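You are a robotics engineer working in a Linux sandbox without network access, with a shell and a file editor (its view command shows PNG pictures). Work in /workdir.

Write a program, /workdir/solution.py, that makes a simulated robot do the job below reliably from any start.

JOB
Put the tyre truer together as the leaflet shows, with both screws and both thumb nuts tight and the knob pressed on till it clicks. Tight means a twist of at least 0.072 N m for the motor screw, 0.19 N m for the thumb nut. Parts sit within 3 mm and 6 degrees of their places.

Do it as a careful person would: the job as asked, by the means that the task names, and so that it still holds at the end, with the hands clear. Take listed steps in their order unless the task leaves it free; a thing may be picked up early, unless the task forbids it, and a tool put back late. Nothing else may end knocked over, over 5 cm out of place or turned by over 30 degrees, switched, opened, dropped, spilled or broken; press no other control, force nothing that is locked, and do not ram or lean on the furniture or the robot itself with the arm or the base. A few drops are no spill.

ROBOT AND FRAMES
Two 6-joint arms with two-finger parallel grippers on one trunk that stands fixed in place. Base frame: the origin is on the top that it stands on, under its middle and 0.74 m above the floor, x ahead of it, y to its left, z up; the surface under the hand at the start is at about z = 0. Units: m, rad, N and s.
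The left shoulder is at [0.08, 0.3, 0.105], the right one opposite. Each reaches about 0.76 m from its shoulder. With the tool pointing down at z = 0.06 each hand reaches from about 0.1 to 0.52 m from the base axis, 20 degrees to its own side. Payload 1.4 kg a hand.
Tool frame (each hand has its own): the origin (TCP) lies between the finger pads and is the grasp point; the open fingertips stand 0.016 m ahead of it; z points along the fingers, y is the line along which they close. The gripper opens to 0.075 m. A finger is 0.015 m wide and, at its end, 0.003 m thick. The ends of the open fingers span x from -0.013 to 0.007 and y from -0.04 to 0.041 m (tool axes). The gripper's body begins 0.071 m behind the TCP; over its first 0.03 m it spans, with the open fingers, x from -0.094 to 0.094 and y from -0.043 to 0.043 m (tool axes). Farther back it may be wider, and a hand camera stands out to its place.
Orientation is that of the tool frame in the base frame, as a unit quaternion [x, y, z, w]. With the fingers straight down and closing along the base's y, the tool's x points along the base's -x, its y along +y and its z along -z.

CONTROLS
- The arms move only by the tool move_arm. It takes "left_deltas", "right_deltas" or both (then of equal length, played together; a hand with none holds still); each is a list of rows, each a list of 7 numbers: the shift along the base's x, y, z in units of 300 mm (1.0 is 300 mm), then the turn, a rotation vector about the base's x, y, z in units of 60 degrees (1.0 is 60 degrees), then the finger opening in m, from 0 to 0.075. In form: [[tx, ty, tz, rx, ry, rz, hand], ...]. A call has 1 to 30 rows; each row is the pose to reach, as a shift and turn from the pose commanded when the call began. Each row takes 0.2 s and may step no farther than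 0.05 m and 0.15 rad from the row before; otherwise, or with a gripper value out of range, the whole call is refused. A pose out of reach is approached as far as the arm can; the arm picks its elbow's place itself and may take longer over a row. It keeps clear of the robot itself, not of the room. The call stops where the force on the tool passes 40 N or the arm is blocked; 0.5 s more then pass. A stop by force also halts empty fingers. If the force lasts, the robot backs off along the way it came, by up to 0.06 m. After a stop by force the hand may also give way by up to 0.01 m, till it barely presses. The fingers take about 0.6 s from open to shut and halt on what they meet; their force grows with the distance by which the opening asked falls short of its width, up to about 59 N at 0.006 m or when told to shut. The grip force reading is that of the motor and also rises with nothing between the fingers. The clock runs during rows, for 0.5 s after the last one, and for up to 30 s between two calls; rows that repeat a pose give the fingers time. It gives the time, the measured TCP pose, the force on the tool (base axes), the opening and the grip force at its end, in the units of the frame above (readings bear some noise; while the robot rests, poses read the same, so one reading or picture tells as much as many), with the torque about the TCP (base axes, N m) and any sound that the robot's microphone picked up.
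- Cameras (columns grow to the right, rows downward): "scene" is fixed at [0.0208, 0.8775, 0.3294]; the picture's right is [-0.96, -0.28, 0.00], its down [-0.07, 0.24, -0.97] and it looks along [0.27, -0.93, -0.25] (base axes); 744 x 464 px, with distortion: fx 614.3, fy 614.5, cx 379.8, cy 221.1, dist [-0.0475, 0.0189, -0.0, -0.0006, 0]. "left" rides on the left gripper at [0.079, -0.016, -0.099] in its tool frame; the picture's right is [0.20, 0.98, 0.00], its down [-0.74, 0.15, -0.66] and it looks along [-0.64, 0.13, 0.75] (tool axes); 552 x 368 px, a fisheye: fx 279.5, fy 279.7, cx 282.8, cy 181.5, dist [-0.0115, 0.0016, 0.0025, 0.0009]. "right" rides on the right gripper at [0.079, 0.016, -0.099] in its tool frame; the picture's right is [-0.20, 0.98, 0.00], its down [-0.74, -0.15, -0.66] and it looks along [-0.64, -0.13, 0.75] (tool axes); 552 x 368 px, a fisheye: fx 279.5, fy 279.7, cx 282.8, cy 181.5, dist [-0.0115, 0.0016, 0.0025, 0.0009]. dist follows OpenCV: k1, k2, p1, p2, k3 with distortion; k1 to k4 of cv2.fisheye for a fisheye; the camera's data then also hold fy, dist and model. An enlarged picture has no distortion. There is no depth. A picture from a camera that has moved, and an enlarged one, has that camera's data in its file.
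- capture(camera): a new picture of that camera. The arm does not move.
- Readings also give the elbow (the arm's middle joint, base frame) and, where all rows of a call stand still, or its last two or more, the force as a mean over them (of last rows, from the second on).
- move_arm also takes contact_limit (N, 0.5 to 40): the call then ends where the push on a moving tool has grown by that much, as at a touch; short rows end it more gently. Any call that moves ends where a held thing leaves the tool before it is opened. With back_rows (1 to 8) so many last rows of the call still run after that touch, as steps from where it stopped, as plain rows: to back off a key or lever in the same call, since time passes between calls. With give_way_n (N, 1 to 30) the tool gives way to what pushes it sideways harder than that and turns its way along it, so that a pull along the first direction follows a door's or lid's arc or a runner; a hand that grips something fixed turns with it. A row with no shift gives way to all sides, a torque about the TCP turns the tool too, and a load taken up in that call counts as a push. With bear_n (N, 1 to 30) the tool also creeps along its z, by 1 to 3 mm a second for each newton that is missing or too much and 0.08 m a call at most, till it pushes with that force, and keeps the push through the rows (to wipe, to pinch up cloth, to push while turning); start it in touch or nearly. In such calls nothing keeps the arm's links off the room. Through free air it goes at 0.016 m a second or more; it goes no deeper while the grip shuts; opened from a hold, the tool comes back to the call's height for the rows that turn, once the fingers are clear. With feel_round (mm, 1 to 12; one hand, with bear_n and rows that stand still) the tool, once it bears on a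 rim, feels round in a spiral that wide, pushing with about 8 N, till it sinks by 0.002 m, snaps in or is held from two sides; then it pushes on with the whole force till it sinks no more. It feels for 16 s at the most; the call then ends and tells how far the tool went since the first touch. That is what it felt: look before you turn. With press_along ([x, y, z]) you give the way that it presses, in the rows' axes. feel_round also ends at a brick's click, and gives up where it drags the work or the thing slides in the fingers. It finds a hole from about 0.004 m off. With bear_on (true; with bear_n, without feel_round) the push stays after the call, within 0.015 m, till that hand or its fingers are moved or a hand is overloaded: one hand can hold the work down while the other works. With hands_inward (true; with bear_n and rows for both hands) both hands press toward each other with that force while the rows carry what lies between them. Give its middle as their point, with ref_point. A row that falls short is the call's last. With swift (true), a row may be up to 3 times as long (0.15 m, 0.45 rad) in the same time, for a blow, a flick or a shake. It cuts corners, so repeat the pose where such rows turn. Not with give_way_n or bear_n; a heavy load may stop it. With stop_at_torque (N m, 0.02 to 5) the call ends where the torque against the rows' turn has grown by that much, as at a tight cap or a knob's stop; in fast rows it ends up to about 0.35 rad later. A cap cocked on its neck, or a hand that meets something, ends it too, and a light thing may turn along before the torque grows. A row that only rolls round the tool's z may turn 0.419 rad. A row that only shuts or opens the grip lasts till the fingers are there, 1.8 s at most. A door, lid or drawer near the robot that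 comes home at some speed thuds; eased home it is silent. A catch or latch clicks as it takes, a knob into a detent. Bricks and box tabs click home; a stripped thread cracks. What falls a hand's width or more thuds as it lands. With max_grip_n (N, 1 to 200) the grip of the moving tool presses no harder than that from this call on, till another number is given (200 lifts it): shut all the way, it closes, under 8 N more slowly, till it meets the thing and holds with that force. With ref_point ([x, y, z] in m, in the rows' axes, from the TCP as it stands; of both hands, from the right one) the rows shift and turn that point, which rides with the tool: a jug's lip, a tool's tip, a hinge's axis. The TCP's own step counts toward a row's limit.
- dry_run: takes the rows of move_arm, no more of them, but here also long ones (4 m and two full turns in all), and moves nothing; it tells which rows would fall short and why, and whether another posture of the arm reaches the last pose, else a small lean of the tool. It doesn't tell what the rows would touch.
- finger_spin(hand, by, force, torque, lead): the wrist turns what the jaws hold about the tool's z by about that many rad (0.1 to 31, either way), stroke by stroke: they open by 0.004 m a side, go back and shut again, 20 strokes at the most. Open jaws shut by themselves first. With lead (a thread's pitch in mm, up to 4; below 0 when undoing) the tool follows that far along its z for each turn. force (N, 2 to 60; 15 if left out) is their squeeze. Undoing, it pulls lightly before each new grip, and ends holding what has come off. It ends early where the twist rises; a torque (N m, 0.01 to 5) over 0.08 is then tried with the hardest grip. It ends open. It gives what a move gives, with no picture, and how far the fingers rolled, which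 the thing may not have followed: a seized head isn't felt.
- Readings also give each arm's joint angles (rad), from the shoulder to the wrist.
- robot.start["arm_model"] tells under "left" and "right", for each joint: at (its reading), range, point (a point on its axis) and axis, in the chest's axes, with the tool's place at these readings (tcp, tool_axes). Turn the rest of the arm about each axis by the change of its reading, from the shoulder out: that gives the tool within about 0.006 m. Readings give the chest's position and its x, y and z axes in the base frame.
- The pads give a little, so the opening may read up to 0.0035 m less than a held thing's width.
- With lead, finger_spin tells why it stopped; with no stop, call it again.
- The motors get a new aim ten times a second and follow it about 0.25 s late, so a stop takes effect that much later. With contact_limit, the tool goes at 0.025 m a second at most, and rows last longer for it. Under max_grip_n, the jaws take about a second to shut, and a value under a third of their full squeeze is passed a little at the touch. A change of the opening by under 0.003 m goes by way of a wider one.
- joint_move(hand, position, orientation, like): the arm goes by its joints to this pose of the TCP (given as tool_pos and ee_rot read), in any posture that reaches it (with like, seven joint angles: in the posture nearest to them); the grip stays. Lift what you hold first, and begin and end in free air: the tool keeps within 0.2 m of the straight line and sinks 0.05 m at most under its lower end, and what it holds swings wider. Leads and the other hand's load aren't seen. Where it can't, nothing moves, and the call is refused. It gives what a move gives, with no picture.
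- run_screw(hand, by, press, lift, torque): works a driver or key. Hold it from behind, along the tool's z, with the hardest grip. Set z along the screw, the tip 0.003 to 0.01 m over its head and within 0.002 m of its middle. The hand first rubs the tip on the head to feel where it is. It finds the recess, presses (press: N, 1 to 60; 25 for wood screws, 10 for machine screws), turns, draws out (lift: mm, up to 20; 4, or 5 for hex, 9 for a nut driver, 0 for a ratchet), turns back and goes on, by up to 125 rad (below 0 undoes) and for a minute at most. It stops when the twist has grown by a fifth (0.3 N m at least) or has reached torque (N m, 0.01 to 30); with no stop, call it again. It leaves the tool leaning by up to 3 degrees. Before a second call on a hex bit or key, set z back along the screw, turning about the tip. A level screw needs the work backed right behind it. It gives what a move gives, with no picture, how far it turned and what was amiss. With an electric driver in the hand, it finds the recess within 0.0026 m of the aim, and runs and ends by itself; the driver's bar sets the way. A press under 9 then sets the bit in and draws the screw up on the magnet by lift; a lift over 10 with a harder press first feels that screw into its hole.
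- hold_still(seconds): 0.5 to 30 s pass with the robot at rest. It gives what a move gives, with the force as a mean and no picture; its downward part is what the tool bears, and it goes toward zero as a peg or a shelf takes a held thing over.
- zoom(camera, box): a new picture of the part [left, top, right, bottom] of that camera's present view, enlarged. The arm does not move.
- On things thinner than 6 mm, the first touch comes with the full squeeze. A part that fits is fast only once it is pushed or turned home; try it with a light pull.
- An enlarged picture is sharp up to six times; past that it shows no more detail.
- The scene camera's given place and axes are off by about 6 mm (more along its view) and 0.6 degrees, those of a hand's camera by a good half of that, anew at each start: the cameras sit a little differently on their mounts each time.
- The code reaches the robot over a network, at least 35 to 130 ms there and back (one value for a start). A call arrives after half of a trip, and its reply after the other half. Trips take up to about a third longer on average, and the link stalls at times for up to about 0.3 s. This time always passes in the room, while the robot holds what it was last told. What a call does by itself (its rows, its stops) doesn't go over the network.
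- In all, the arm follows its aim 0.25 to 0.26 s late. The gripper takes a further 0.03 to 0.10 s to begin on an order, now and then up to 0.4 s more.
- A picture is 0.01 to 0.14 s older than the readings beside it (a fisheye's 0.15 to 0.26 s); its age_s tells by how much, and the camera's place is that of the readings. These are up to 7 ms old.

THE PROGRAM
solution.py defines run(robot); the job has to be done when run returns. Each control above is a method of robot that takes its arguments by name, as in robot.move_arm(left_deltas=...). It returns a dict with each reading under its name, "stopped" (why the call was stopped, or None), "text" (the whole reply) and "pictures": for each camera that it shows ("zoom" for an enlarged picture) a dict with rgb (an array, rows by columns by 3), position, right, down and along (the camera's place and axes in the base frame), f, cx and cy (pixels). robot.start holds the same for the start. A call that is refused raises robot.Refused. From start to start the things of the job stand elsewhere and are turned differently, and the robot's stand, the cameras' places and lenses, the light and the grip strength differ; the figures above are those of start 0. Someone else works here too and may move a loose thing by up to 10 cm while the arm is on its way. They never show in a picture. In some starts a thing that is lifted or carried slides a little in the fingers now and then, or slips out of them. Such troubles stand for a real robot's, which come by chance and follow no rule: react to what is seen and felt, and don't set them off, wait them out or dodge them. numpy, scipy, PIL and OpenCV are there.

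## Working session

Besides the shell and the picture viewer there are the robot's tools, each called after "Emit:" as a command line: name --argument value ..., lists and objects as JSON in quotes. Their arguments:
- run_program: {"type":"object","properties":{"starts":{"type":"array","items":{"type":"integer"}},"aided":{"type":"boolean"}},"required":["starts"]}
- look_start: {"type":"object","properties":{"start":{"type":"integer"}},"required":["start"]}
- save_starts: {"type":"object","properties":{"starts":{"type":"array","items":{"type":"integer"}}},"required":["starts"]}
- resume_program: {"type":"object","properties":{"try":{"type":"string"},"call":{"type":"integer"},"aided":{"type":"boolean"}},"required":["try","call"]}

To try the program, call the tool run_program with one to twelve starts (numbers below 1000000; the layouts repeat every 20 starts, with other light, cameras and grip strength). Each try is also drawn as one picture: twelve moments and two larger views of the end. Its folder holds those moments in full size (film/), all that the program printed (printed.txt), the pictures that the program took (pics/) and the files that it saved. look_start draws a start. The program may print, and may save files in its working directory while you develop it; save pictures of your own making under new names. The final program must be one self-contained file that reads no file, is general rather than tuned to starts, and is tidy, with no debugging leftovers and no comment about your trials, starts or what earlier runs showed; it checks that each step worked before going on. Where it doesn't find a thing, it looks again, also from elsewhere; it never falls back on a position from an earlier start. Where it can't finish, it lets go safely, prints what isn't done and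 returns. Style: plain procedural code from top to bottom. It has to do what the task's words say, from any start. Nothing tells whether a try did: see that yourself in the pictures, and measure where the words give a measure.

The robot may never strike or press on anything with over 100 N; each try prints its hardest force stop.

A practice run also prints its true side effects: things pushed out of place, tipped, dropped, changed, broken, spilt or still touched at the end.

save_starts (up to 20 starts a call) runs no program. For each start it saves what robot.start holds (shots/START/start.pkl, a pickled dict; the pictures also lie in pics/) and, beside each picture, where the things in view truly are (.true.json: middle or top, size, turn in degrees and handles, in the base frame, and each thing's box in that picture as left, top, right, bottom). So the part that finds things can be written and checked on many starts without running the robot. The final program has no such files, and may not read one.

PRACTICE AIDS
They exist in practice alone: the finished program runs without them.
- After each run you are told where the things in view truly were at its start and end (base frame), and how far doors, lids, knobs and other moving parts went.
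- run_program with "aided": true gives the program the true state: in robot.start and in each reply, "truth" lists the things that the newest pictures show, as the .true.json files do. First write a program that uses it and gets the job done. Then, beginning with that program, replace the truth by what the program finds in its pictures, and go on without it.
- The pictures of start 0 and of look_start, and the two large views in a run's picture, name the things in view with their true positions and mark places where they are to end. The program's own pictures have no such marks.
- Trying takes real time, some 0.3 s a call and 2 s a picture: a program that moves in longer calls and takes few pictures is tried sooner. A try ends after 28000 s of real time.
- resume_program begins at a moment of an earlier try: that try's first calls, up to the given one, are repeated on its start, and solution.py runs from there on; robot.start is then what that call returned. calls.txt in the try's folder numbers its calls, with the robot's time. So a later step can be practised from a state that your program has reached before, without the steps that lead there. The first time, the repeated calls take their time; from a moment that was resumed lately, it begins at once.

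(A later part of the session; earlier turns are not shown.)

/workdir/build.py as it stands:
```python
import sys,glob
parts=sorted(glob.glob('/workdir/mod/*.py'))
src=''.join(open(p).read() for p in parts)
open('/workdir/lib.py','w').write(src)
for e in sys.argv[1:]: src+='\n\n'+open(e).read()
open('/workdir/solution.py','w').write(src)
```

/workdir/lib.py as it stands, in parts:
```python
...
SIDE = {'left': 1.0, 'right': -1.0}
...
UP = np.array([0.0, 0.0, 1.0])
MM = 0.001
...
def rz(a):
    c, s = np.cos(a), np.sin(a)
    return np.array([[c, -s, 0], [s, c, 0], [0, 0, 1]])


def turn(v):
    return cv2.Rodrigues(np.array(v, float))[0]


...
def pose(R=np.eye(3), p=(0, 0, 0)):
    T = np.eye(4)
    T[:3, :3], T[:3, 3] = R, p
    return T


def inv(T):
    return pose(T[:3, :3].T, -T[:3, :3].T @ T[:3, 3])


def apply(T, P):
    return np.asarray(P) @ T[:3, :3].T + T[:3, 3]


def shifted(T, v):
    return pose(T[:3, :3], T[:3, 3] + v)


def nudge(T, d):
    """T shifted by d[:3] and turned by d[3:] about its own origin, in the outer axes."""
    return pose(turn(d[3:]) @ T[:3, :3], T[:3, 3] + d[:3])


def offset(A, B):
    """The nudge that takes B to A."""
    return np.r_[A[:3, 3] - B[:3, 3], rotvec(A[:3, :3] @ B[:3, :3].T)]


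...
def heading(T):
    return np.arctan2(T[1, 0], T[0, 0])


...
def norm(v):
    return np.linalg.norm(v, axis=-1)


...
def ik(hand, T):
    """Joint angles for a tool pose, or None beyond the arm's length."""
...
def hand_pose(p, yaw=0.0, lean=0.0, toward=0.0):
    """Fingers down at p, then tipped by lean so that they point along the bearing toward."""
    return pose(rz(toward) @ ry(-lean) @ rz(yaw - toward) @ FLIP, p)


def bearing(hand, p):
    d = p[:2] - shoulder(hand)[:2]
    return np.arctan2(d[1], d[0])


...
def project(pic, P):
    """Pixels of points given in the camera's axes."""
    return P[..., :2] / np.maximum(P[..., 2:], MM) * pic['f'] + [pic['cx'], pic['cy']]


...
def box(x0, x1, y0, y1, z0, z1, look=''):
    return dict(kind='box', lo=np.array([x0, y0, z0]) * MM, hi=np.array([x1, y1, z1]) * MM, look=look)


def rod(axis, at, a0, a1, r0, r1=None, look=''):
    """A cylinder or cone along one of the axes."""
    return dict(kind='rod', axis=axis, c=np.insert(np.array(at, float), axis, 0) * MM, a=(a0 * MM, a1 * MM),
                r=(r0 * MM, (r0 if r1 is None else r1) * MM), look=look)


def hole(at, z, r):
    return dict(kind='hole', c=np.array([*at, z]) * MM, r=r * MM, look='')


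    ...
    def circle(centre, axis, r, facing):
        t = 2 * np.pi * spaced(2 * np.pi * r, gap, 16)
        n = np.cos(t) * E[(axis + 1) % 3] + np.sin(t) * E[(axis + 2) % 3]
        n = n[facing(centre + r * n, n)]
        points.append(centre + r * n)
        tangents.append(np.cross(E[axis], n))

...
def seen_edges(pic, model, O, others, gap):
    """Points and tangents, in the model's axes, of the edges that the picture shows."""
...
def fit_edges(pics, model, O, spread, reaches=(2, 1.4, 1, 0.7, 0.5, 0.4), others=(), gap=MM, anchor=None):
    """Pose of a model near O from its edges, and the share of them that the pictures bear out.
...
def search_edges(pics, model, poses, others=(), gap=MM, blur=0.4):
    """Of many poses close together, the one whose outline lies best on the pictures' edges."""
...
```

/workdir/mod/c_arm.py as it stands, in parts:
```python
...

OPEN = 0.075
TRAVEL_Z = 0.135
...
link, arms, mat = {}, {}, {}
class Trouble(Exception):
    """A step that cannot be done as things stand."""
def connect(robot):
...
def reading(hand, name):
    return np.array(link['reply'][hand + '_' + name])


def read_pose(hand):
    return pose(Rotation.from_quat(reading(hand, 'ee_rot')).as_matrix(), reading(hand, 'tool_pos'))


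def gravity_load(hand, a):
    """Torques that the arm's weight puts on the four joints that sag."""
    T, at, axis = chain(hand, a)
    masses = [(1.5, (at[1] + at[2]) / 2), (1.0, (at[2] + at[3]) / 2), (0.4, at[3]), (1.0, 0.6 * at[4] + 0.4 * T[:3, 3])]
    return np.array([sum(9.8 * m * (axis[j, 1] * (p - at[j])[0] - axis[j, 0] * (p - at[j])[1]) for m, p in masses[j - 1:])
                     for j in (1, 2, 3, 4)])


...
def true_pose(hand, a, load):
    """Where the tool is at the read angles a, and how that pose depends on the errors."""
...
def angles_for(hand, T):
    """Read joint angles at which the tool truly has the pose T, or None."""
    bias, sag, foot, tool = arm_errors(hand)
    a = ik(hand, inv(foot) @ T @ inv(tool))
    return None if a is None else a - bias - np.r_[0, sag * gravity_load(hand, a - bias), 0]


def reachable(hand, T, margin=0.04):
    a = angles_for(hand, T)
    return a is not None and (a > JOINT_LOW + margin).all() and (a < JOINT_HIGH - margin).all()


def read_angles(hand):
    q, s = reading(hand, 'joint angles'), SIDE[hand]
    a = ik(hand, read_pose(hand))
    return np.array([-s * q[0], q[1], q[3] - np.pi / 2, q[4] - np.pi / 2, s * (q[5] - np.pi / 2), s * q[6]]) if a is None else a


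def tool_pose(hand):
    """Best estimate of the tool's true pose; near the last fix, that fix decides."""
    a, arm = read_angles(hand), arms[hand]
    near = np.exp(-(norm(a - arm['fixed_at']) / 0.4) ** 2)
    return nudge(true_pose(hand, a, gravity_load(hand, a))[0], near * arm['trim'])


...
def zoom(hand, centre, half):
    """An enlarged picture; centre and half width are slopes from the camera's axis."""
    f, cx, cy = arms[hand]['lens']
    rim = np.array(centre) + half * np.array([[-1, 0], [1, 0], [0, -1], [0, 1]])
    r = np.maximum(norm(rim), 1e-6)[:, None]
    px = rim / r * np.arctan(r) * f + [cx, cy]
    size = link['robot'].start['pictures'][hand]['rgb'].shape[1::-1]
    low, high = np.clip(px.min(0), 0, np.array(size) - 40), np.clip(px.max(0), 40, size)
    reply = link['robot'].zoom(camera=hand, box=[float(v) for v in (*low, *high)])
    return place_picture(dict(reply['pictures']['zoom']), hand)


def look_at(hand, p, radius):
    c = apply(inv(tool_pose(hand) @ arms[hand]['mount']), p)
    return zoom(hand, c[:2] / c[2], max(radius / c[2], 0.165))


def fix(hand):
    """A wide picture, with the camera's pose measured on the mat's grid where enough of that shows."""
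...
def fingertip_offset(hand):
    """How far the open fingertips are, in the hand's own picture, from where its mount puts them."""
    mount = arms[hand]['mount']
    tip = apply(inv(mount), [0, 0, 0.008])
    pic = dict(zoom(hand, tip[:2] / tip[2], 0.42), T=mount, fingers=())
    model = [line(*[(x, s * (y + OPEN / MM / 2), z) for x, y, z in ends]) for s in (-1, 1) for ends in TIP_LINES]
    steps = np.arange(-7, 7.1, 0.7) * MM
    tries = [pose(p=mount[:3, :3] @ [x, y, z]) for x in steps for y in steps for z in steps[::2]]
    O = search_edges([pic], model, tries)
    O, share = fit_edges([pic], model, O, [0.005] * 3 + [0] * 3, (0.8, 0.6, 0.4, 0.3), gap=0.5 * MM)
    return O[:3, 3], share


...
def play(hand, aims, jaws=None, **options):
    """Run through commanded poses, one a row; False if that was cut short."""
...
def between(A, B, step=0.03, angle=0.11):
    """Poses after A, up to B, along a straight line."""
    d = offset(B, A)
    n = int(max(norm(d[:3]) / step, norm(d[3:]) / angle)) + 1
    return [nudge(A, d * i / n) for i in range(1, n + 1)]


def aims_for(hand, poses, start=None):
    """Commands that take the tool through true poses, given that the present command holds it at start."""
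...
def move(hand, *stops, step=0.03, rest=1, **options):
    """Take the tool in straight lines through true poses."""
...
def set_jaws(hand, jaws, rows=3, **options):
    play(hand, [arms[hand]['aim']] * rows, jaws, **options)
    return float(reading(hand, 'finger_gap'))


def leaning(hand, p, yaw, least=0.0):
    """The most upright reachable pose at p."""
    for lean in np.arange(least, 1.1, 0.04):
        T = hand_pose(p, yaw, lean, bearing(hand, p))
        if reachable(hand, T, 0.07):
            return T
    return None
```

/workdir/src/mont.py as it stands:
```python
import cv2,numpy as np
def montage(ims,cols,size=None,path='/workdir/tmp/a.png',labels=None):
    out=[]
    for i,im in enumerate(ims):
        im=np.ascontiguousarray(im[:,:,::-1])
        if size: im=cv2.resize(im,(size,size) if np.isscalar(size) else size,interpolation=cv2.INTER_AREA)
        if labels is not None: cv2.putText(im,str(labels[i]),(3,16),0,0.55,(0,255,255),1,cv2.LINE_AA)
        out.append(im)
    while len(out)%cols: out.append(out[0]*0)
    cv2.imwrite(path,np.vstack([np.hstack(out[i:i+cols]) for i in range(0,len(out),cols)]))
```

View /workdir/tmp/a.png

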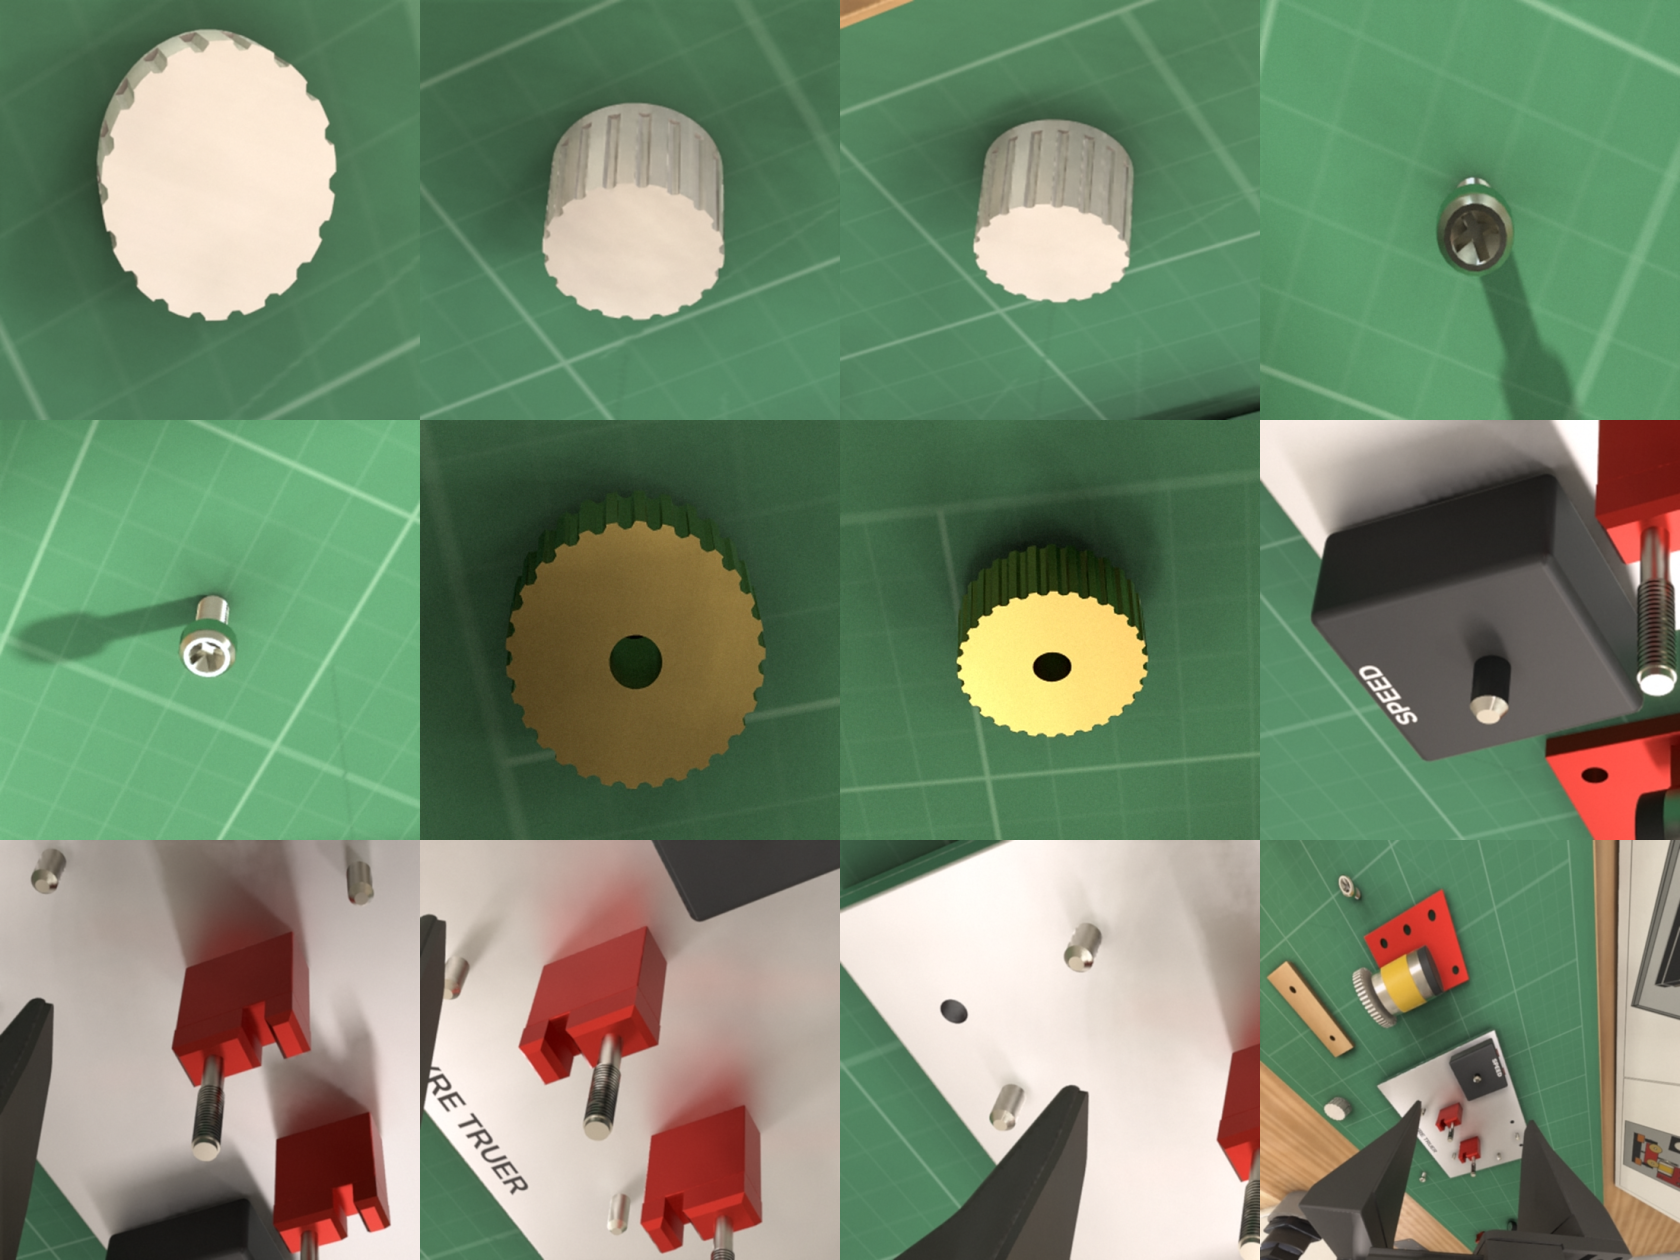

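```bash
cd /workdir; sed -i 's/steps = np.arange(-7, 7.1, 0.7) \* MM/steps = np.arange(-10.5, 10.6, 0.75) * MM/' mod/c_arm.py
cat > mod/d_parts.py <<'E'


# ---------------------------------------------------------------- the kit (mm; each part stands on z = 0)

def mirrored(make):
    return [solid for s in (-1, 1) for solid in make(s)]


def dowel(at):
    return [rod(2, at, 16, 25, 2.5, look='metal'), rod(2, at, 25, 27, 2.5, 1.3, 'metal')]


def post(s):
    y = sorted((21 * s, 31 * s))
    return [box(-18.8, 6, *y, 16, 39.7, 'red'), box(-18.8, -13.3, *y, 39.7, 46, 'red'), box(-8.5, 6, *y, 39.7, 46, 'red'),
            rod(2, (-1, 26 * s), 46, 73.2, 2.5, look='metal'), rod(2, (-1, 26 * s), 73.2, 74, 2.5, 2.15, 'metal')]


def wheel(s):
    return [rod(0, (0, 15.8), *sorted((31.5 * s, 36 * s)), 4.3, look='metal'),
            rod(0, (0, 15.8), *sorted((36 * s, 47 * s)), 11.3, look='dark')]


MODEL = {
    'bed': [box(-66, 66, -82, 82, 0, 16, 'metal'), box(20, 59, 36, 78, 16, 35.5, 'dark'),
            rod(2, (39, 57), 35.5, 44, 3, look='metal'), rod(2, (39, 57), 44, 46, 3, 1.8, 'metal'),
            hole((52, -18), 16, 2.3), hole((52, -58), 16, 2.3), *mirrored(post),
            *dowel((20, -62)), *dowel((52, -38)), *dowel((-36, 38)), *dowel((-36, -38))],
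    'knob': [rod(2, (0, 0), 0, 16, 11, look='white')],
    'motor': [box(-32, 32, -41, 8, 0, 4.6, 'red'), *[hole(at, 4.6, 2.7) for at in ((-20, 0), (0, 0), (20, 0), (24, -32))],
              box(-28, 6, -37.5, -19.5, 4.6, 17.6, 'red'), rod(0, (-28.5, 25.6), -41.3, -34.7, 17.5, look='metal'),
              rod(0, (-28.5, 25.6), -30, -22, 14, look='metal'), rod(0, (-28.5, 25.6), -22, -2, 14.1, look='yellow'),
              rod(0, (-28.5, 25.6), -2, 6, 14, look='metal'), rod(0, (-28.5, 25.6), 6, 12, 13.5, look='dark')],
    'screw': [rod(2, (0, 0), 0, 9.6, 2.5, look='metal'), rod(2, (0, 0), 9.6, 12.7, 4.35, look='metal'),
              rod(2, (0, 0), 12.7, 14.05, 4.35, 3.6, 'metal')],
    'spindle': [rod(0, (0, 15.8), -3.2, 3.2, 15.8, look='metal'), rod(0, (0, 15.8), -31.5, 31.5, 2, look='metal'),
                *mirrored(wheel)],
    'clamp': [box(-35, 35, -12.5, 12.5, 12.1, 18.7, 'red'), box(-32, -20, -12, 12, 0, 12.1, 'red'),
              box(20, 32, -12, 12, 0, 12.1, 'red'), hole((-26, 5.5), 18.7, 2.8), hole((26, 5.5), 18.7, 2.8)],
    'nut': [rod(2, (0, 0), 0, 4, 6, look='vague'), rod(2, (0, 0), 4, 14.2, 12.3, look='brass'), hole((0, 0), 14.2, 2.5)],
    'block': [box(-54, 54, -9.4, 9.4, 0, 37.5, 'dark'), box(-54, -30, -0.4, 13.7, 12, 38.3, 'orange'),
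              box(30, 54, -0.4, 13.7, 12, 38.3, 'orange')],
}


def on_bed(x, y, z, degrees=-90):
    return pose(rz(np.radians(degrees)), np.array([x, y, z]) * MM)
E
cat > mod/f_move.py <<'E'


# ---------------------------------------------------------------- getting about

def raised(hand, T, z):
    """T lifted to the height z and tipped outward as little as the arm needs."""
    p = np.r_[T[:2, 3], z]
    axis = -rz(bearing(hand, p))[:, 1]
    for lean in np.arange(0, 1.2, 0.03):
        lifted = pose(turn(lean * axis) @ T[:3, :3], p)
        if reachable(hand, lifted, 0.02):
            return lifted
    raise Trouble('a pose is out of reach')


def column(hand, T, z):
    """Poses straight up from T to the height z."""
    n = int(max(z - T[2, 3], 0) / 0.02 + 0.9)
    return [T] + [raised(hand, T, T[2, 3] + (z - T[2, 3]) * (i + 1) / n) for i in range(n)]


def route(hand, A, B, z):
    """True poses from A up to the height z, across by the joints and down to B."""
    rise, fall = column(hand, A, z), column(hand, B, z)[::-1]
    a, b = ik(hand, rise[-1]), ik(hand, fall[0])
    a, b = angles_for(hand, rise[-1]), angles_for(hand, fall[0])
    n = int(max(np.abs(b - a).max() / 0.1, norm(offset(rise[-1], fall[0])[:3]) / 0.035)) + 1
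    across = [true_pose(hand, c, gravity_load(hand, c))[0] for c in np.linspace(a, b, n + 1)[1:-1]]
    return rise[1:] + [T if T[2, 3] > z else raised(hand, T, z) for T in across] + fall


def travel(hand, T, z=TRAVEL_Z, jaws=None):
    path = [tool_pose(hand)]
    for stop in route(hand, path[0], T, z):
        path += between(path[-1], stop, 0.045, 0.14)
    aims = aims_for(hand, path[1:], fk_true(hand))
    if not play(hand, aims + aims[-1:], jaws):
        raise Trouble('the arm was stopped on its way')


def fk_true(hand):
    """The true pose that the present command stands for, with half of the arm's lag put down to friction."""
    a = read_angles(hand)
    lag = offset(arms[hand]['aim'], read_pose(hand))
    return nudge(true_pose(hand, a, gravity_load(hand, a))[0], 0.5 * lag)


def park(hand):
    travel(hand, leaning(hand, np.array([0.25, 0.42 * SIDE[hand], 0.17]), 0.5 * SIDE[hand]))


def approach(hand, goal, lift):
    """Come to a commanded pose from above and always from the same side, so that the joints' play is taken up alike."""
    side = rz(bearing(hand, goal[:3, 3]))[:, 1]
    aims = [nudge(goal, np.r_[side * s * 0.006 + UP * lift * u, 0, 0, 0.04 * s]) for s, u in
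            ((1, 1), (1, 1), (0.5, 0.9), (0, 0.8), (0, 0.55), (0, 0.3), (0, 0.12), (0, 0), (0, 0))]
    first = between(arms[hand]['aim'], shifted(arms[hand]['aim'], UP * 0.5 * lift)) + between(arms[hand]['aim'], aims[0])[:-1]
    return play(hand, first + aims)
E
cat > exp/common.py <<'E'
import pickle, time
np.set_printoptions(precision=2, suppress=True, linewidth=200)
LOG = open('log.txt', 'w', buffering=1)
PICS = []
def say(*a): print(*a, file=LOG)
def keep(pic, tag):
    PICS.append({**{k: v for k, v in pic.items() if k != 'tone'}, 'tag': tag}); return pic
def dump(): pickle.dump(PICS, open('pics.pkl', 'wb'))
def save_state(name='state.pkl', **extra): pickle.dump(dict(arms=arms, mat=mat, t=link['reply']['t'], **extra), open(name, 'wb'))
def load_state(path):
    s = pickle.load(open(path, 'rb')); arms.update(s['arms']); mat.update(s['mat']); return s
def report(h, tag=''):
    r = link['reply']
    extra = {k: v for k, v in r.items() if k not in ('pictures', 'text', 'truth', 'stopped', 't') and not any(w in k for w in ('tool_pos', 'ee_rot', '_force', 'torque', 'finger_gap', 'joint angles', 'elbow', 'chest', 'joints allow', 'mean force'))}
    say(tag, 't', r['t'], 'stop', r['stopped'], 'p', tool_pose(h)[:3, 3] * 1e3, 'F', reading(h, 'force'), 'gap', reading(h, 'finger_gap') * 1e3, reading(h, 'finger_force'), extra)
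NAMES = {'truer motor': 'motor', 'wheel spindle': 'spindle', 'spindle clamp': 'clamp', 'abrasive block': 'block', 'motor screw': 'screw', 'thumb nut': 'nut', 'speed knob': 'knob', 'truer bed': 'bed'}
def truth(start):
    import json
    out = {}
    for t in json.load(open(f'/workdir/shots/{start % 20}/pics/000_scene.true.json'))['things']:
        if t['name'] in NAMES:
            k = NAMES[t['name']]; R = rz(np.radians(t['yaw'] + (90 if k == 'bed' else 0)))
            c = np.array(t['centre'][:2] + [t['foot_top_z'][0]])
            out.setdefault(k, []).append(pose(R, c + R @ {'motor': [0.0046, 0.0188, 0], 'block': [0, -0.002, 0]}.get(k, [0, 0, 0])))
    return out
def calibrate(h):
    travel(h, raised(h, tool_pose(h), 0.15))
    res = []
    for p, yaw in [((0.3, 0.2, 0.15), 0.0), ((0.36, 0.1, 0.135), -1.2), ((0.3, 0.1, 0.14), 0.6)]:
        travel(h, leaning(h, np.array(p) * [1, SIDE[h], 1], yaw * SIDE[h]))
        if len(res) < 1:
            d, sh = fingertip_offset(h); res.append(d); say(h, 'tips', d * 1e3, sh)
            arms[h]['mount'] = shifted(arms[h]['mount'], -d)
        before = tool_pose(h); pic = fix(h); say('fix', pic['fixed'], offset(tool_pose(h), before) * 1e3)
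FLAT = [0.003, 0.003, 0, 0, 0, 0.05]
def refine(h, kind, O, radius, spread=FLAT, search=0.008, tag=None):
    fix(h); pic = keep(look_at(h, O[:3, 3] + UP * 0.01, radius), tag or kind)
    s = np.arange(-search, search + 1e-6, 0.0006)
    O1 = search_edges([pic], MODEL[kind], [shifted(O, [x, y, 0]) for x in s for y in s])
    O2, sh = fit_edges([pic], MODEL[kind], O1, spread)
    say('refine', kind, offset(O2, O) * 1e3, round(sh, 2)); PICS[-1]['fit'] = (kind, O2)
    return O2
def settle(h, T, lift=0.012, tol=0.0004, tries=6, ztol=0.001):
    goal = aims_for(h, [T])[0]
    for i in range(tries):
        approach(h, goal, lift); pic = fix(h); e = offset(T, tool_pose(h)); say('  settle', pic['fixed'], e * 1e3)
        if norm(e[:2]) < tol and abs(e[2]) < ztol and norm(e[3:]) < 0.015: break
        goal = nudge(goal, e * (1 if norm(e[:3]) > 0.001 else 0.6))
def in_hand(h, kind, G, radius, spread=(0.002, 0.002, 0.001, 0.03, 0.03, 0.03)):
    T = tool_pose(h); O = T @ G
    pic = keep(look_at(h, O[:3, 3] + UP * 0.008, radius), 'hand')
    O2, sh = fit_edges([pic], MODEL[kind], O, spread); say('in hand', offset(O2, O) * 1e3, round(sh, 2)); PICS[-1]['fit'] = (kind, O2)
    return inv(T) @ O2
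E
cat > exp/e1.py <<'E'
def run(robot):
    try: main(robot)
    finally: dump()
def main(robot):
    connect(robot); W = truth(0)
    calibrate('right'); park('right'); calibrate('left'); h = 'left'
    say('origin', mat['origin'], mat['errors'] * 1e3)
    sh = np.r_[(mat['origin'] - [0.37, 0.075] + 0.025) % 0.05 - 0.025, 0]; say('shift', sh * 1e3)
    W = {k: [shifted(O, sh) for O in v] for k, v in W.items()}
    travel(h, leaning(h, W['bed'][0][:3, 3] + [0.03, 0.03, 0.12], -0.6))
    bed = refine(h, 'bed', W['bed'][0], 0.1)
    O = W['knob'][0]; G = hand_pose(O[:3, 3] + UP * (0.016 + 0.006), -0.6)
    travel(h, shifted(G, UP * 0.03), jaws=0.04)
    O = refine(h, 'knob', O, 0.03); G = hand_pose(O[:3, 3] + UP * (0.016 + 0.006), -0.6)
    move(h, shifted(G, UP * 0.01)); settle(h, G, tol=0.001)
    set_jaws(h, 0); report(h, 'grasp'); fix(h); held = inv(tool_pose(h)) @ O
    held = in_hand(h, 'knob', held, 0.025)
    move(h, shifted(tool_pose(h), UP * 0.03)); report(h, 'lift'); held = in_hand(h, 'knob', held, 0.025)
    P = bed @ on_bed(39, 57, 47.5, 0); P[:3, :3] = rz(heading(O))
    T = P @ inv(held); travel(h, shifted(T, UP * 0.012))
    held = in_hand(h, 'knob', held, 0.025); bed = refine(h, 'bed', bed, 0.1, search=0.001)
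    P = bed @ on_bed(39, 57, 47.5, 0); P[:3, :3] = rz(heading(O)); T = P @ inv(held)
    settle(h, T); keep(look_at(h, P[:3, 3], 0.03), 'hover'); report(h, 'hover')
    save_state(W=W, bed=bed, held=held)
    for i in range(8):
        move(h, shifted(tool_pose(h), -UP * 0.002), rest=2); fix(h); report(h, 'down')
        say('   knob in bed', (inv(bed) @ tool_pose(h) @ held)[:3, 3] * 1e3)
        if i % 2: keep(look_at(h, P[:3, 3], 0.03), 'down')
        if link['reply']['stopped']: break
    set_jaws(h, 0.035); move(h, shifted(tool_pose(h), UP * 0.04)); keep(look_at(h, P[:3, 3], 0.03), 'end')
    save_state('state2.pkl', W=W, bed=bed)
E
cat > tmp/show.py <<'E'
import sys;sys.path.insert(0,'/workdir');sys.path.insert(0,'/workdir/src')
from lib import *
from mont import montage
import pickle,glob
def drawn(p,fits=None):
    im=p['rgb'].copy()
    for kind,O in ([p['fit']] if 'fit' in p else []) if fits is None else fits:
        P,_=seen_edges(p,MODEL[kind],O,(),0.0008)
        for u in project(p,apply(inv(p['T'])@O,P)):cv2.circle(im,(int(round(u[0]*4)),int(round(u[1]*4))),4,(0,255,255),-1,cv2.LINE_AA,2)
    return im
if __name__=='__main__':
    d=sorted(glob.glob('/workdir/runs/*/pics.pkl'))[-1] if sys.argv[1]=='-' else glob.glob(f'/workdir/runs/{sys.argv[1]}*/pics.pkl')[0]
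    L=pickle.load(open(d,'rb'));I=list(range(len(L)))
    if len(sys.argv)>2:I=eval(sys.argv[2])
    print(d,len(L));n=len(I);cols=2 if n<5 else 3 if n<7 else 4 if n<13 else 5
    montage([drawn(L[i]) for i in I],cols,size=min(552,1600//cols),labels=[f"{i} {L[i]['tag']}" for i in I])
E
python build.py exp/common.py exp/e1.py
```

```text
(no output)
```

Emit:
run_program --starts '[0]' --aided true

```text
start 0: the program ran to its end; ended at 76 s after 73 calls; force stops 0; side effects: none; picture: runs/011_start0/film.png
truly, at the start (base frame, m): truer motor middle [0.389, 0.254, 0.027], turned 161.0 degrees; wheel spindle middle [0.475, -0.292, 0.021], turned -177.0 degrees; spindle clamp middle [0.195, 0.158, 0.013], turned 172.0 degrees; abrasive block middle [0.274, -0.212, 0.025], turned -9.0 degrees; motor screw middle [0.464, 0.151, 0.014], turned 57.0 degrees; motor screw middle [0.291, 0.353, 0.014], turned 135.0 degrees; thumb nut middle [0.357, -0.308, 0.013], turned -19.0 degrees; thumb nut middle [0.458, -0.184, 0.013], turned -9.0 degrees; speed knob middle [0.255, 0.203, 0.014], turned -146.0 degrees; stubby screwdriver middle [0.389, 0.371, 0.054], turned 76.0 degrees; truer bed middle [0.378, 0.075, 0.043], turned -90.0 degrees; truer work board middle [0.37, 0.075, 0.02], turned -90.0 degrees; truer leaflet middle [0.645, 0.058, 0.133], turned -91.0 degrees
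truly, at the end (base frame, m): truer motor middle [0.389, 0.254, 0.027], turned 161.0 degrees; wheel spindle middle [0.475, -0.296, 0.021], turned -177.0 degrees; spindle clamp middle [0.195, 0.158, 0.013], turned 172.0 degrees; abrasive block middle [0.274, -0.212, 0.025], turned -9.0 degrees; motor screw middle [0.464, 0.151, 0.014], turned 57.0 degrees; motor screw middle [0.291, 0.353, 0.014], turned 135.0 degrees; thumb nut middle [0.357, -0.308, 0.013], turned -18.0 degrees; thumb nut middle [0.458, -0.184, 0.013], turned -9.0 degrees; speed knob middle [0.417, 0.132, 0.05], turned -146.0 degrees; truer bed middle [0.378, 0.075, 0.043], turned -90.0 degrees; truer work board middle [0.37, 0.075, 0.02], turned -90.0 degrees; truer leaflet middle [0.645, 0.058, 0.133], turned -91.0 degrees; stubby screwdriver middle [0.389, 0.371, 0.054], turned 75.0 degrees
```

```bash
cd /workdir; cat runs/011_start0/log.txt; tail -5 runs/011_start0/printed.txt; python tmp/show.py -
```

```text
right tips [ 3.84  2.64 -1.73] 0.9777777777777777
fix True [  2.9    5.58  -0.23  17.21 -23.85  50.33]
fix True [ 5.06 -1.11 -1.12 -3.53  0.98 -1.42]
fix True [ 1.06  0.06 -0.06 -3.72 -1.34  5.  ]
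left tips [-1.93  1.4  -0.13] 0.9444444444444444
fix True [  6.21  -5.31   0.61  26.78 -70.49 -45.15]
fix True [ 2.14 -1.34 -1.56  9.78 -9.3   2.67]
fix True [ 0.18 -0.29  0.22 -0.23 -4.8  -3.93]
origin [0.02 0.03] [-31.66   0.2   -7.98 -44.13  50.55 -24.6    0.14  -3.08  -0.47  -5.99  -0.91  -1.69  -1.42  -0.13  -0.71  -0.53   0.96   0.69   0.6   -2.37   6.81   1.26  -8.64  -1.28  -2.45 -19.08   6.    46.38
   0.59  -1.05  -2.16  -1.87   0.72   1.78  -0.54   0.97  -0.38  -0.16   1.12  -0.41   0.23  -1.31  -2.23  -3.    -4.71   2.41  10.4 ]
shift [4.48 2.91 0.  ]
refine bed [ 0.19 -0.06  0.   -0.   -0.    0.62] 0.75
refine knob [ 0.23  0.37  0.    0.    0.   -0.05] 0.89
  settle True [ 0.9   1.    0.93  6.3  -2.54 -3.06]
  settle True [-0.36 -0.64 -0.08  1.76 -3.47 -1.69]
grasp t 40.2 stop None p [259.77 206.6   27.24] F [0.2 0.  1.9] gap 20.400000000000002 58.9 {}
in hand [ 0.08  0.7   0.51  4.98 -2.47 -0.  ] 0.7
lift t 41.6 stop None p [259.44 207.53  54.7 ] F [-4.6  2.1 -2.5] gap 20.400000000000002 59.1 {}
in hand [-0.06  0.02  0.03  2.44  2.89  0.01] 0.82
in hand [-0.02  0.    0.01  0.78  0.31  0.01] 0.84
refine bed [ 0.16  0.28 -0.    0.   -0.   -0.94] 0.72
  settle True [-1.38 -2.43  0.17 -0.13 -8.25 -6.58]
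  settle True [ 0.58 -0.01  2.94 -3.29 -6.67 -0.83]
  settle True [-0.52  0.64 -0.66 -0.22 -1.   -1.02]
  settle True [ 0.35 -1.27  2.    0.33 -0.74 -4.49]
  settle True [ 0.3   0.59 -1.32  0.15  5.    3.4 ]
  settle True [-0.27 -0.04 -2.15 -0.88  1.28  3.93]
hover t 62.3 stop None p [422.21 135.05  76.32] F [ 0.8 -0.3  1.3] gap 20.400000000000002 59.1 {}
down t 63.7 stop None p [421.91 135.15  74.04] F [ 1.1 -0.5  0.7] gap 20.400000000000002 59.2 {}
   knob in bed [38.98 57.17 47.38]
down t 65.0 stop None p [422.06 135.    72.26] F [ 1.4 -0.5  1.2] gap 20.400000000000002 58.7 {}
   knob in bed [39.16 57.01 45.6 ]
down t 66.5 stop None p [421.9  135.05  70.71] F [ 0.5 -0.4  0.7] gap 20.400000000000002 58.7 {}
   knob in bed [38.97 57.07 44.04]
down t 67.8 stop None p [421.7  135.19  67.98] F [-1.  -0.3  0. ] gap 20.400000000000002 59.2 {}
   knob in bed [38.76 57.21 41.32]
down t 69.2 stop None p [421.87 134.98  67.39] F [-0.5  1.   0.2] gap 20.400000000000002 59.2 {}
   knob in bed [38.94 57.   40.73]
down t 70.5 stop None p [421.72 134.91  64.3 ] F [0.8 0.9 0.6] gap 20.400000000000002 58.9 {}
   knob in bed [38.79 56.92 37.63]
down t 72.0 stop None p [421.66 135.25  63.19] F [ 3.  -1.1  2.9] gap 20.400000000000002 59.4 {'heard': 'snap'}
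   knob in bed [38.75 57.3  36.52]
down t 73.3 stop None p [421.73 135.31  63.18] F [ 3.4 -1.1  3.7] gap 20.400000000000002 58.7 {}
   knob in bed [38.83 57.36 36.51]
/workdir/runs/011_start0/pics.pkl 12
```

View /workdir/tmp/a.png

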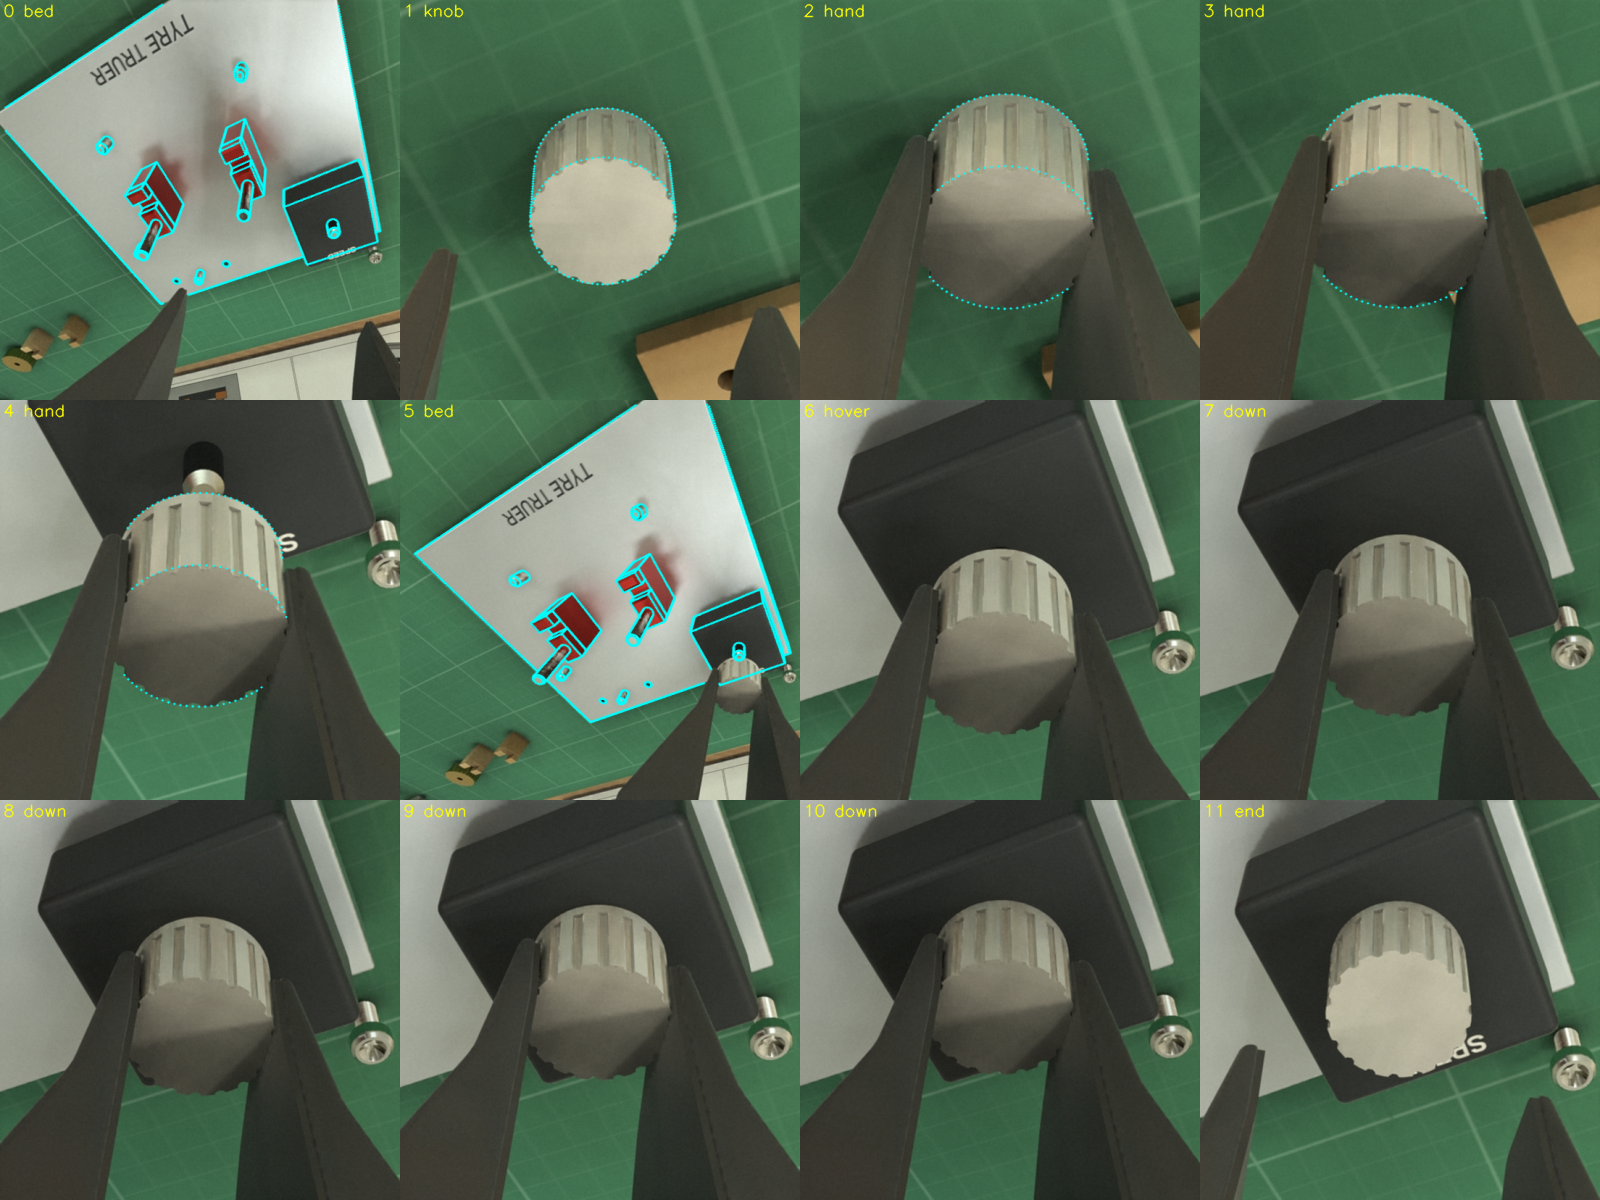

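```bash
cd /workdir; tail -3 runs/011_start0/calls.txt; cat >> exp/common.py <<'E'
def pick(h, kind, O, grasp, jaws, radius, force=200, tol=0.001):
    """grasp: function of the part's pose -> tool pose"""
    travel(h, shifted(grasp(O), UP * 0.035), jaws=jaws)
    O = refine(h, kind, O, radius); G = grasp(O)
    move(h, shifted(G, UP * 0.01)); settle(h, G, tol=tol, tries=3)
    set_jaws(h, 0, 6, max_grip_n=force); report(h, 'grasp'); fix(h); held = inv(tool_pose(h)) @ O
    held = in_hand(h, kind, held, radius)
    move(h, shifted(tool_pose(h), UP * 0.02)); report(h, 'lift'); held = in_hand(h, kind, held, radius)
    return held, O
def descend(h, held, P, bed, n, radius, step=0.002, every=3, stop=12):
    f0 = reading(h, 'force')
    for i in range(n):
        e = (P - tool_pose(h) @ held)[:3, 3]
        move(h, shifted(tool_pose(h), np.r_[0.5 * e[:2], -step]), rest=2); fix(h)
        say('   in bed', offset(inv(bed) @ tool_pose(h) @ held, inv(bed) @ P) * 1e3, 'F', reading(h, 'force'), link['reply'].get('heard'))
        if i % every == every - 1: keep(look_at(h, P[:3, 3], radius), 'down')
        if link['reply']['stopped'] or reading(h, 'force')[2] - f0[2] > stop: break
E
cat > exp/e2.py <<'E'
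def run(robot):
    try: main(robot)
    finally: dump()
def main(robot):
    link.update(robot=robot, reply=robot.start); print(robot.start.keys())
    s = load_state('/workdir/runs/011_start0/state2.pkl'); W, bed = s['W'], s['bed']; h = 'left'
    link['size'] = (552, 368)
    O = W['motor'][0]
    # motor at yaw 161 -> camera on the -y side needs yaw 251: roll -109+8 fine
    g = lambda O: O @ hand_pose(np.array([-14.65, -28.5, 20 + 16]) * MM, np.pi / 2)
    say(angles_for(h, g(O)))
    held, O = pick(h, 'motor', O, g, 0.068, 0.055)
    P = bed @ on_bed(52, -38, 16); T = shifted(P, UP * 0.015) @ inv(held)
    travel(h, shifted(T, UP * 0.012), 0.13)
    held = in_hand(h, 'motor', held, 0.055); bed = refine(h, 'bed', bed, 0.1, search=0.001)
    P = bed @ on_bed(52, -38, 16); T = shifted(P, UP * 0.015) @ inv(held)
    settle(h, T, tol=0.0007, ztol=0.002, tries=4); keep(look_at(h, P[:3, 3], 0.06), 'hover'); report(h, 'hover')
    descend(h, held, P, bed, 10, 0.06)
    set_jaws(h, 0.064); move(h, raised(h, tool_pose(h), 0.1)); fix(h); p = keep(look_at(h, P[:3, 3], 0.06), 'end'); p['fit'] = ('motor', P)
    save_state(W=W, bed=bed)
E
sed -i "s/size = link\['robot'\].start\['pictures'\]\[hand\]\['rgb'\].shape\[1::-1\]/size = FISHEYE_SIZE/; s/^OPEN = 0.075/OPEN = 0.075\nFISHEYE_SIZE = (552, 368)/" mod/c_arm.py
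python build.py exp/common.py exp/e2.py
```

```text
71 74.9 s move_arm
72 76.2 s move_arm
73 76.2 s zoom
```

Emit:
resume_program --try "011_start0" --call 73 --aided true

```text
start 0: the program crashed; ended at 101 s after 16 calls; force stops 0; side effects: truer motor is still touched; picture: runs/012_start0/film.png
truly, at the start (base frame, m): truer motor middle [0.389, 0.254, 0.027], turned 161.0 degrees; wheel spindle middle [0.475, -0.292, 0.021], turned -177.0 degrees; spindle clamp middle [0.195, 0.158, 0.013], turned 172.0 degrees; abrasive block middle [0.274, -0.212, 0.025], turned -9.0 degrees; motor screw middle [0.464, 0.151, 0.014], turned 57.0 degrees; motor screw middle [0.291, 0.353, 0.014], turned 135.0 degrees; thumb nut middle [0.357, -0.308, 0.013], turned -19.0 degrees; thumb nut middle [0.458, -0.184, 0.013], turned -9.0 degrees; speed knob middle [0.255, 0.203, 0.014], turned -146.0 degrees; stubby screwdriver middle [0.389, 0.371, 0.054], turned 76.0 degrees; truer bed middle [0.378, 0.075, 0.043], turned -90.0 degrees; truer work board middle [0.37, 0.075, 0.02], turned -90.0 degrees; truer leaflet middle [0.645, 0.058, 0.133], turned -91.0 degrees
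truly, at the end (base frame, m): truer motor middle [0.413, 0.043, 0.07], turned -90.0 degrees; wheel spindle middle [0.475, -0.296, 0.021], turned -177.0 degrees; spindle clamp middle [0.195, 0.158, 0.013], turned 172.0 degrees; abrasive block middle [0.274, -0.212, 0.025], turned -9.0 degrees; motor screw middle [0.464, 0.151, 0.014], turned 57.0 degrees; motor screw middle [0.291, 0.353, 0.014], turned 135.0 degrees; thumb nut middle [0.357, -0.308, 0.013], turned -19.0 degrees; thumb nut middle [0.458, -0.184, 0.013], turned -9.0 degrees; speed knob middle [0.417, 0.132, 0.05], turned -146.0 degrees; truer bed middle [0.378, 0.075, 0.043], turned -90.0 degrees; truer work board middle [0.37, 0.075, 0.02], turned -90.0 degrees; truer leaflet middle [0.645, 0.058, 0.133], turned -91.0 degrees; stubby screwdriver middle [0.389, 0.371, 0.054], turned 75.0 degrees
dict_keys(['stopped', 'text', 't', 'left_tool_pos', 'left_ee_rot', 'left_force', 'left_wrist_torque', 'left_finger_gap', 'left_finger_force', 'left_joint angles', 'left_elbow', 'right_tool_pos', 'right_ee_rot', 'right_force', 'right_wrist_torque', 'right_finger_gap', 'right_finger_force', 'right_joint angles', 'right_elbow', 'chest position', 'chest axes', '5.18 times; it has an f, cx and cy of its own', 'truth', 'pictures', 'arm_model'])
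Traceback (most recent call last):
  File "solution.py", line 829, in run
    try: main(robot)
         ~~~~^^^^^^^
  File "solution.py", line 841, in main
    travel(h, shifted(T, UP * 0.012), 0.13)
    ~~~~~~^^^^^^^^^^^^^^^^^^^^^^^^^^^^^^^^^
  File "solution.py", line 733, in travel
    raise Trouble('the arm was stopped on its way')
<run_path>.Trouble: the arm was stopped on its way
```

```bash
cd /workdir; cat runs/012_start0/log.txt; tail -5 runs/012_start0/calls.txt; python tmp/show.py -; ls runs/012_start0
```

```text
[-0.21  0.35  0.19 -0.47 -0.06 -1.65]
refine motor [ 0.5  -0.15  0.   -0.    0.   -3.53] 0.79
  settle True [-0.73 -3.11 -0.24  1.75 -2.05 -8.02]
  settle True [ 0.94  0.38  0.37 -2.79  1.36 -1.61]
  settle True [-0.75 -0.61 -1.45 -3.12 -1.03  4.62]
grasp t 92.9 stop None p [406.87 263.51  42.39] F [1.9 0.1 1.1] gap 52.3 59.1 {}
in hand [ 0.03  0.29  0.71 -6.7   0.55 -6.99] 0.89
lift t 94.2 stop None p [403.8  264.03  54.09] F [-0.1  0.1 -1.5] gap 52.3 58.6 {}
in hand [ 0.06  0.01  0.17 -1.02 -0.17 -0.23] 0.89
85 93.0 s zoom
86 93.2 s zoom
87 94.2 s move_arm
88 94.3 s zoom
89 101.0 s move_arm
/workdir/runs/012_start0/pics.pkl 3
calls.txt
film
film.png
log.txt
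pics
pics.pkl
printed.txt
solution.py
```

View /workdir/tmp/a.png

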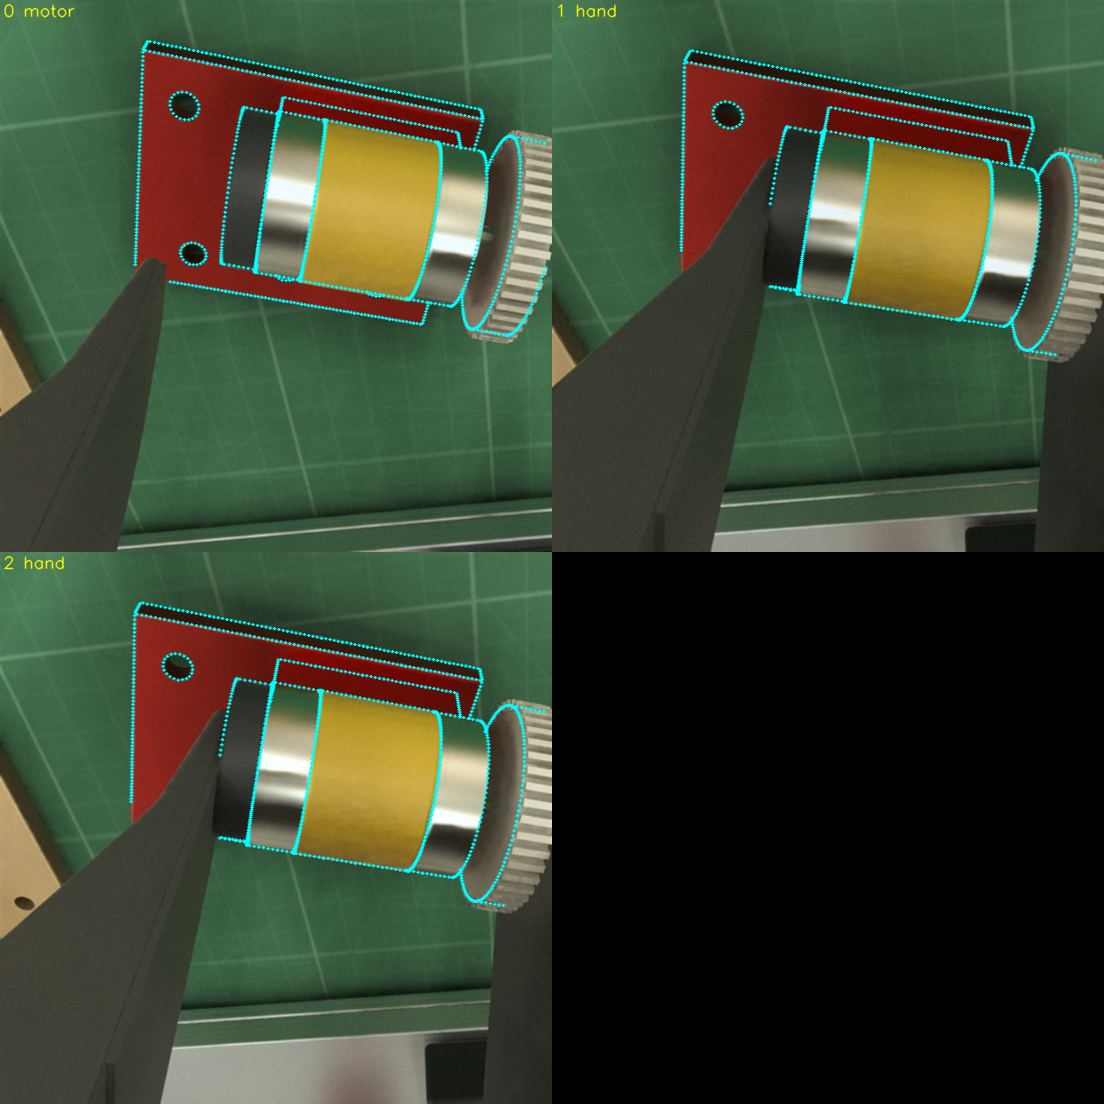

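```bash
cd /workdir; cat >> exp/common.py <<'E'
_record = record
def record(hand, reply):
    a = ik(hand, arms[hand]['aim']); ok = _record(hand, reply)
    if not ok: say('CUT', reply['stopped'], {k: v for k, v in reply.items() if 'reach' in k}, 'aim', a, 'read', read_angles(hand))
    elif reply.get('heard'): say('HEARD', reply['heard'])
    return ok
_play = play
def play(hand, aims, jaws=None, **options):
    ok = _play(hand, aims, jaws, **options)
    if not ok and not link['reply']['stopped']: say('path', np.array([np.r_[ik(hand, T), T[:3, 3]] for T in aims if ik(hand, T) is not None]).round(3).tolist())
    return ok
E
python build.py exp/common.py exp/e2.py
```

```text
(no output)
```

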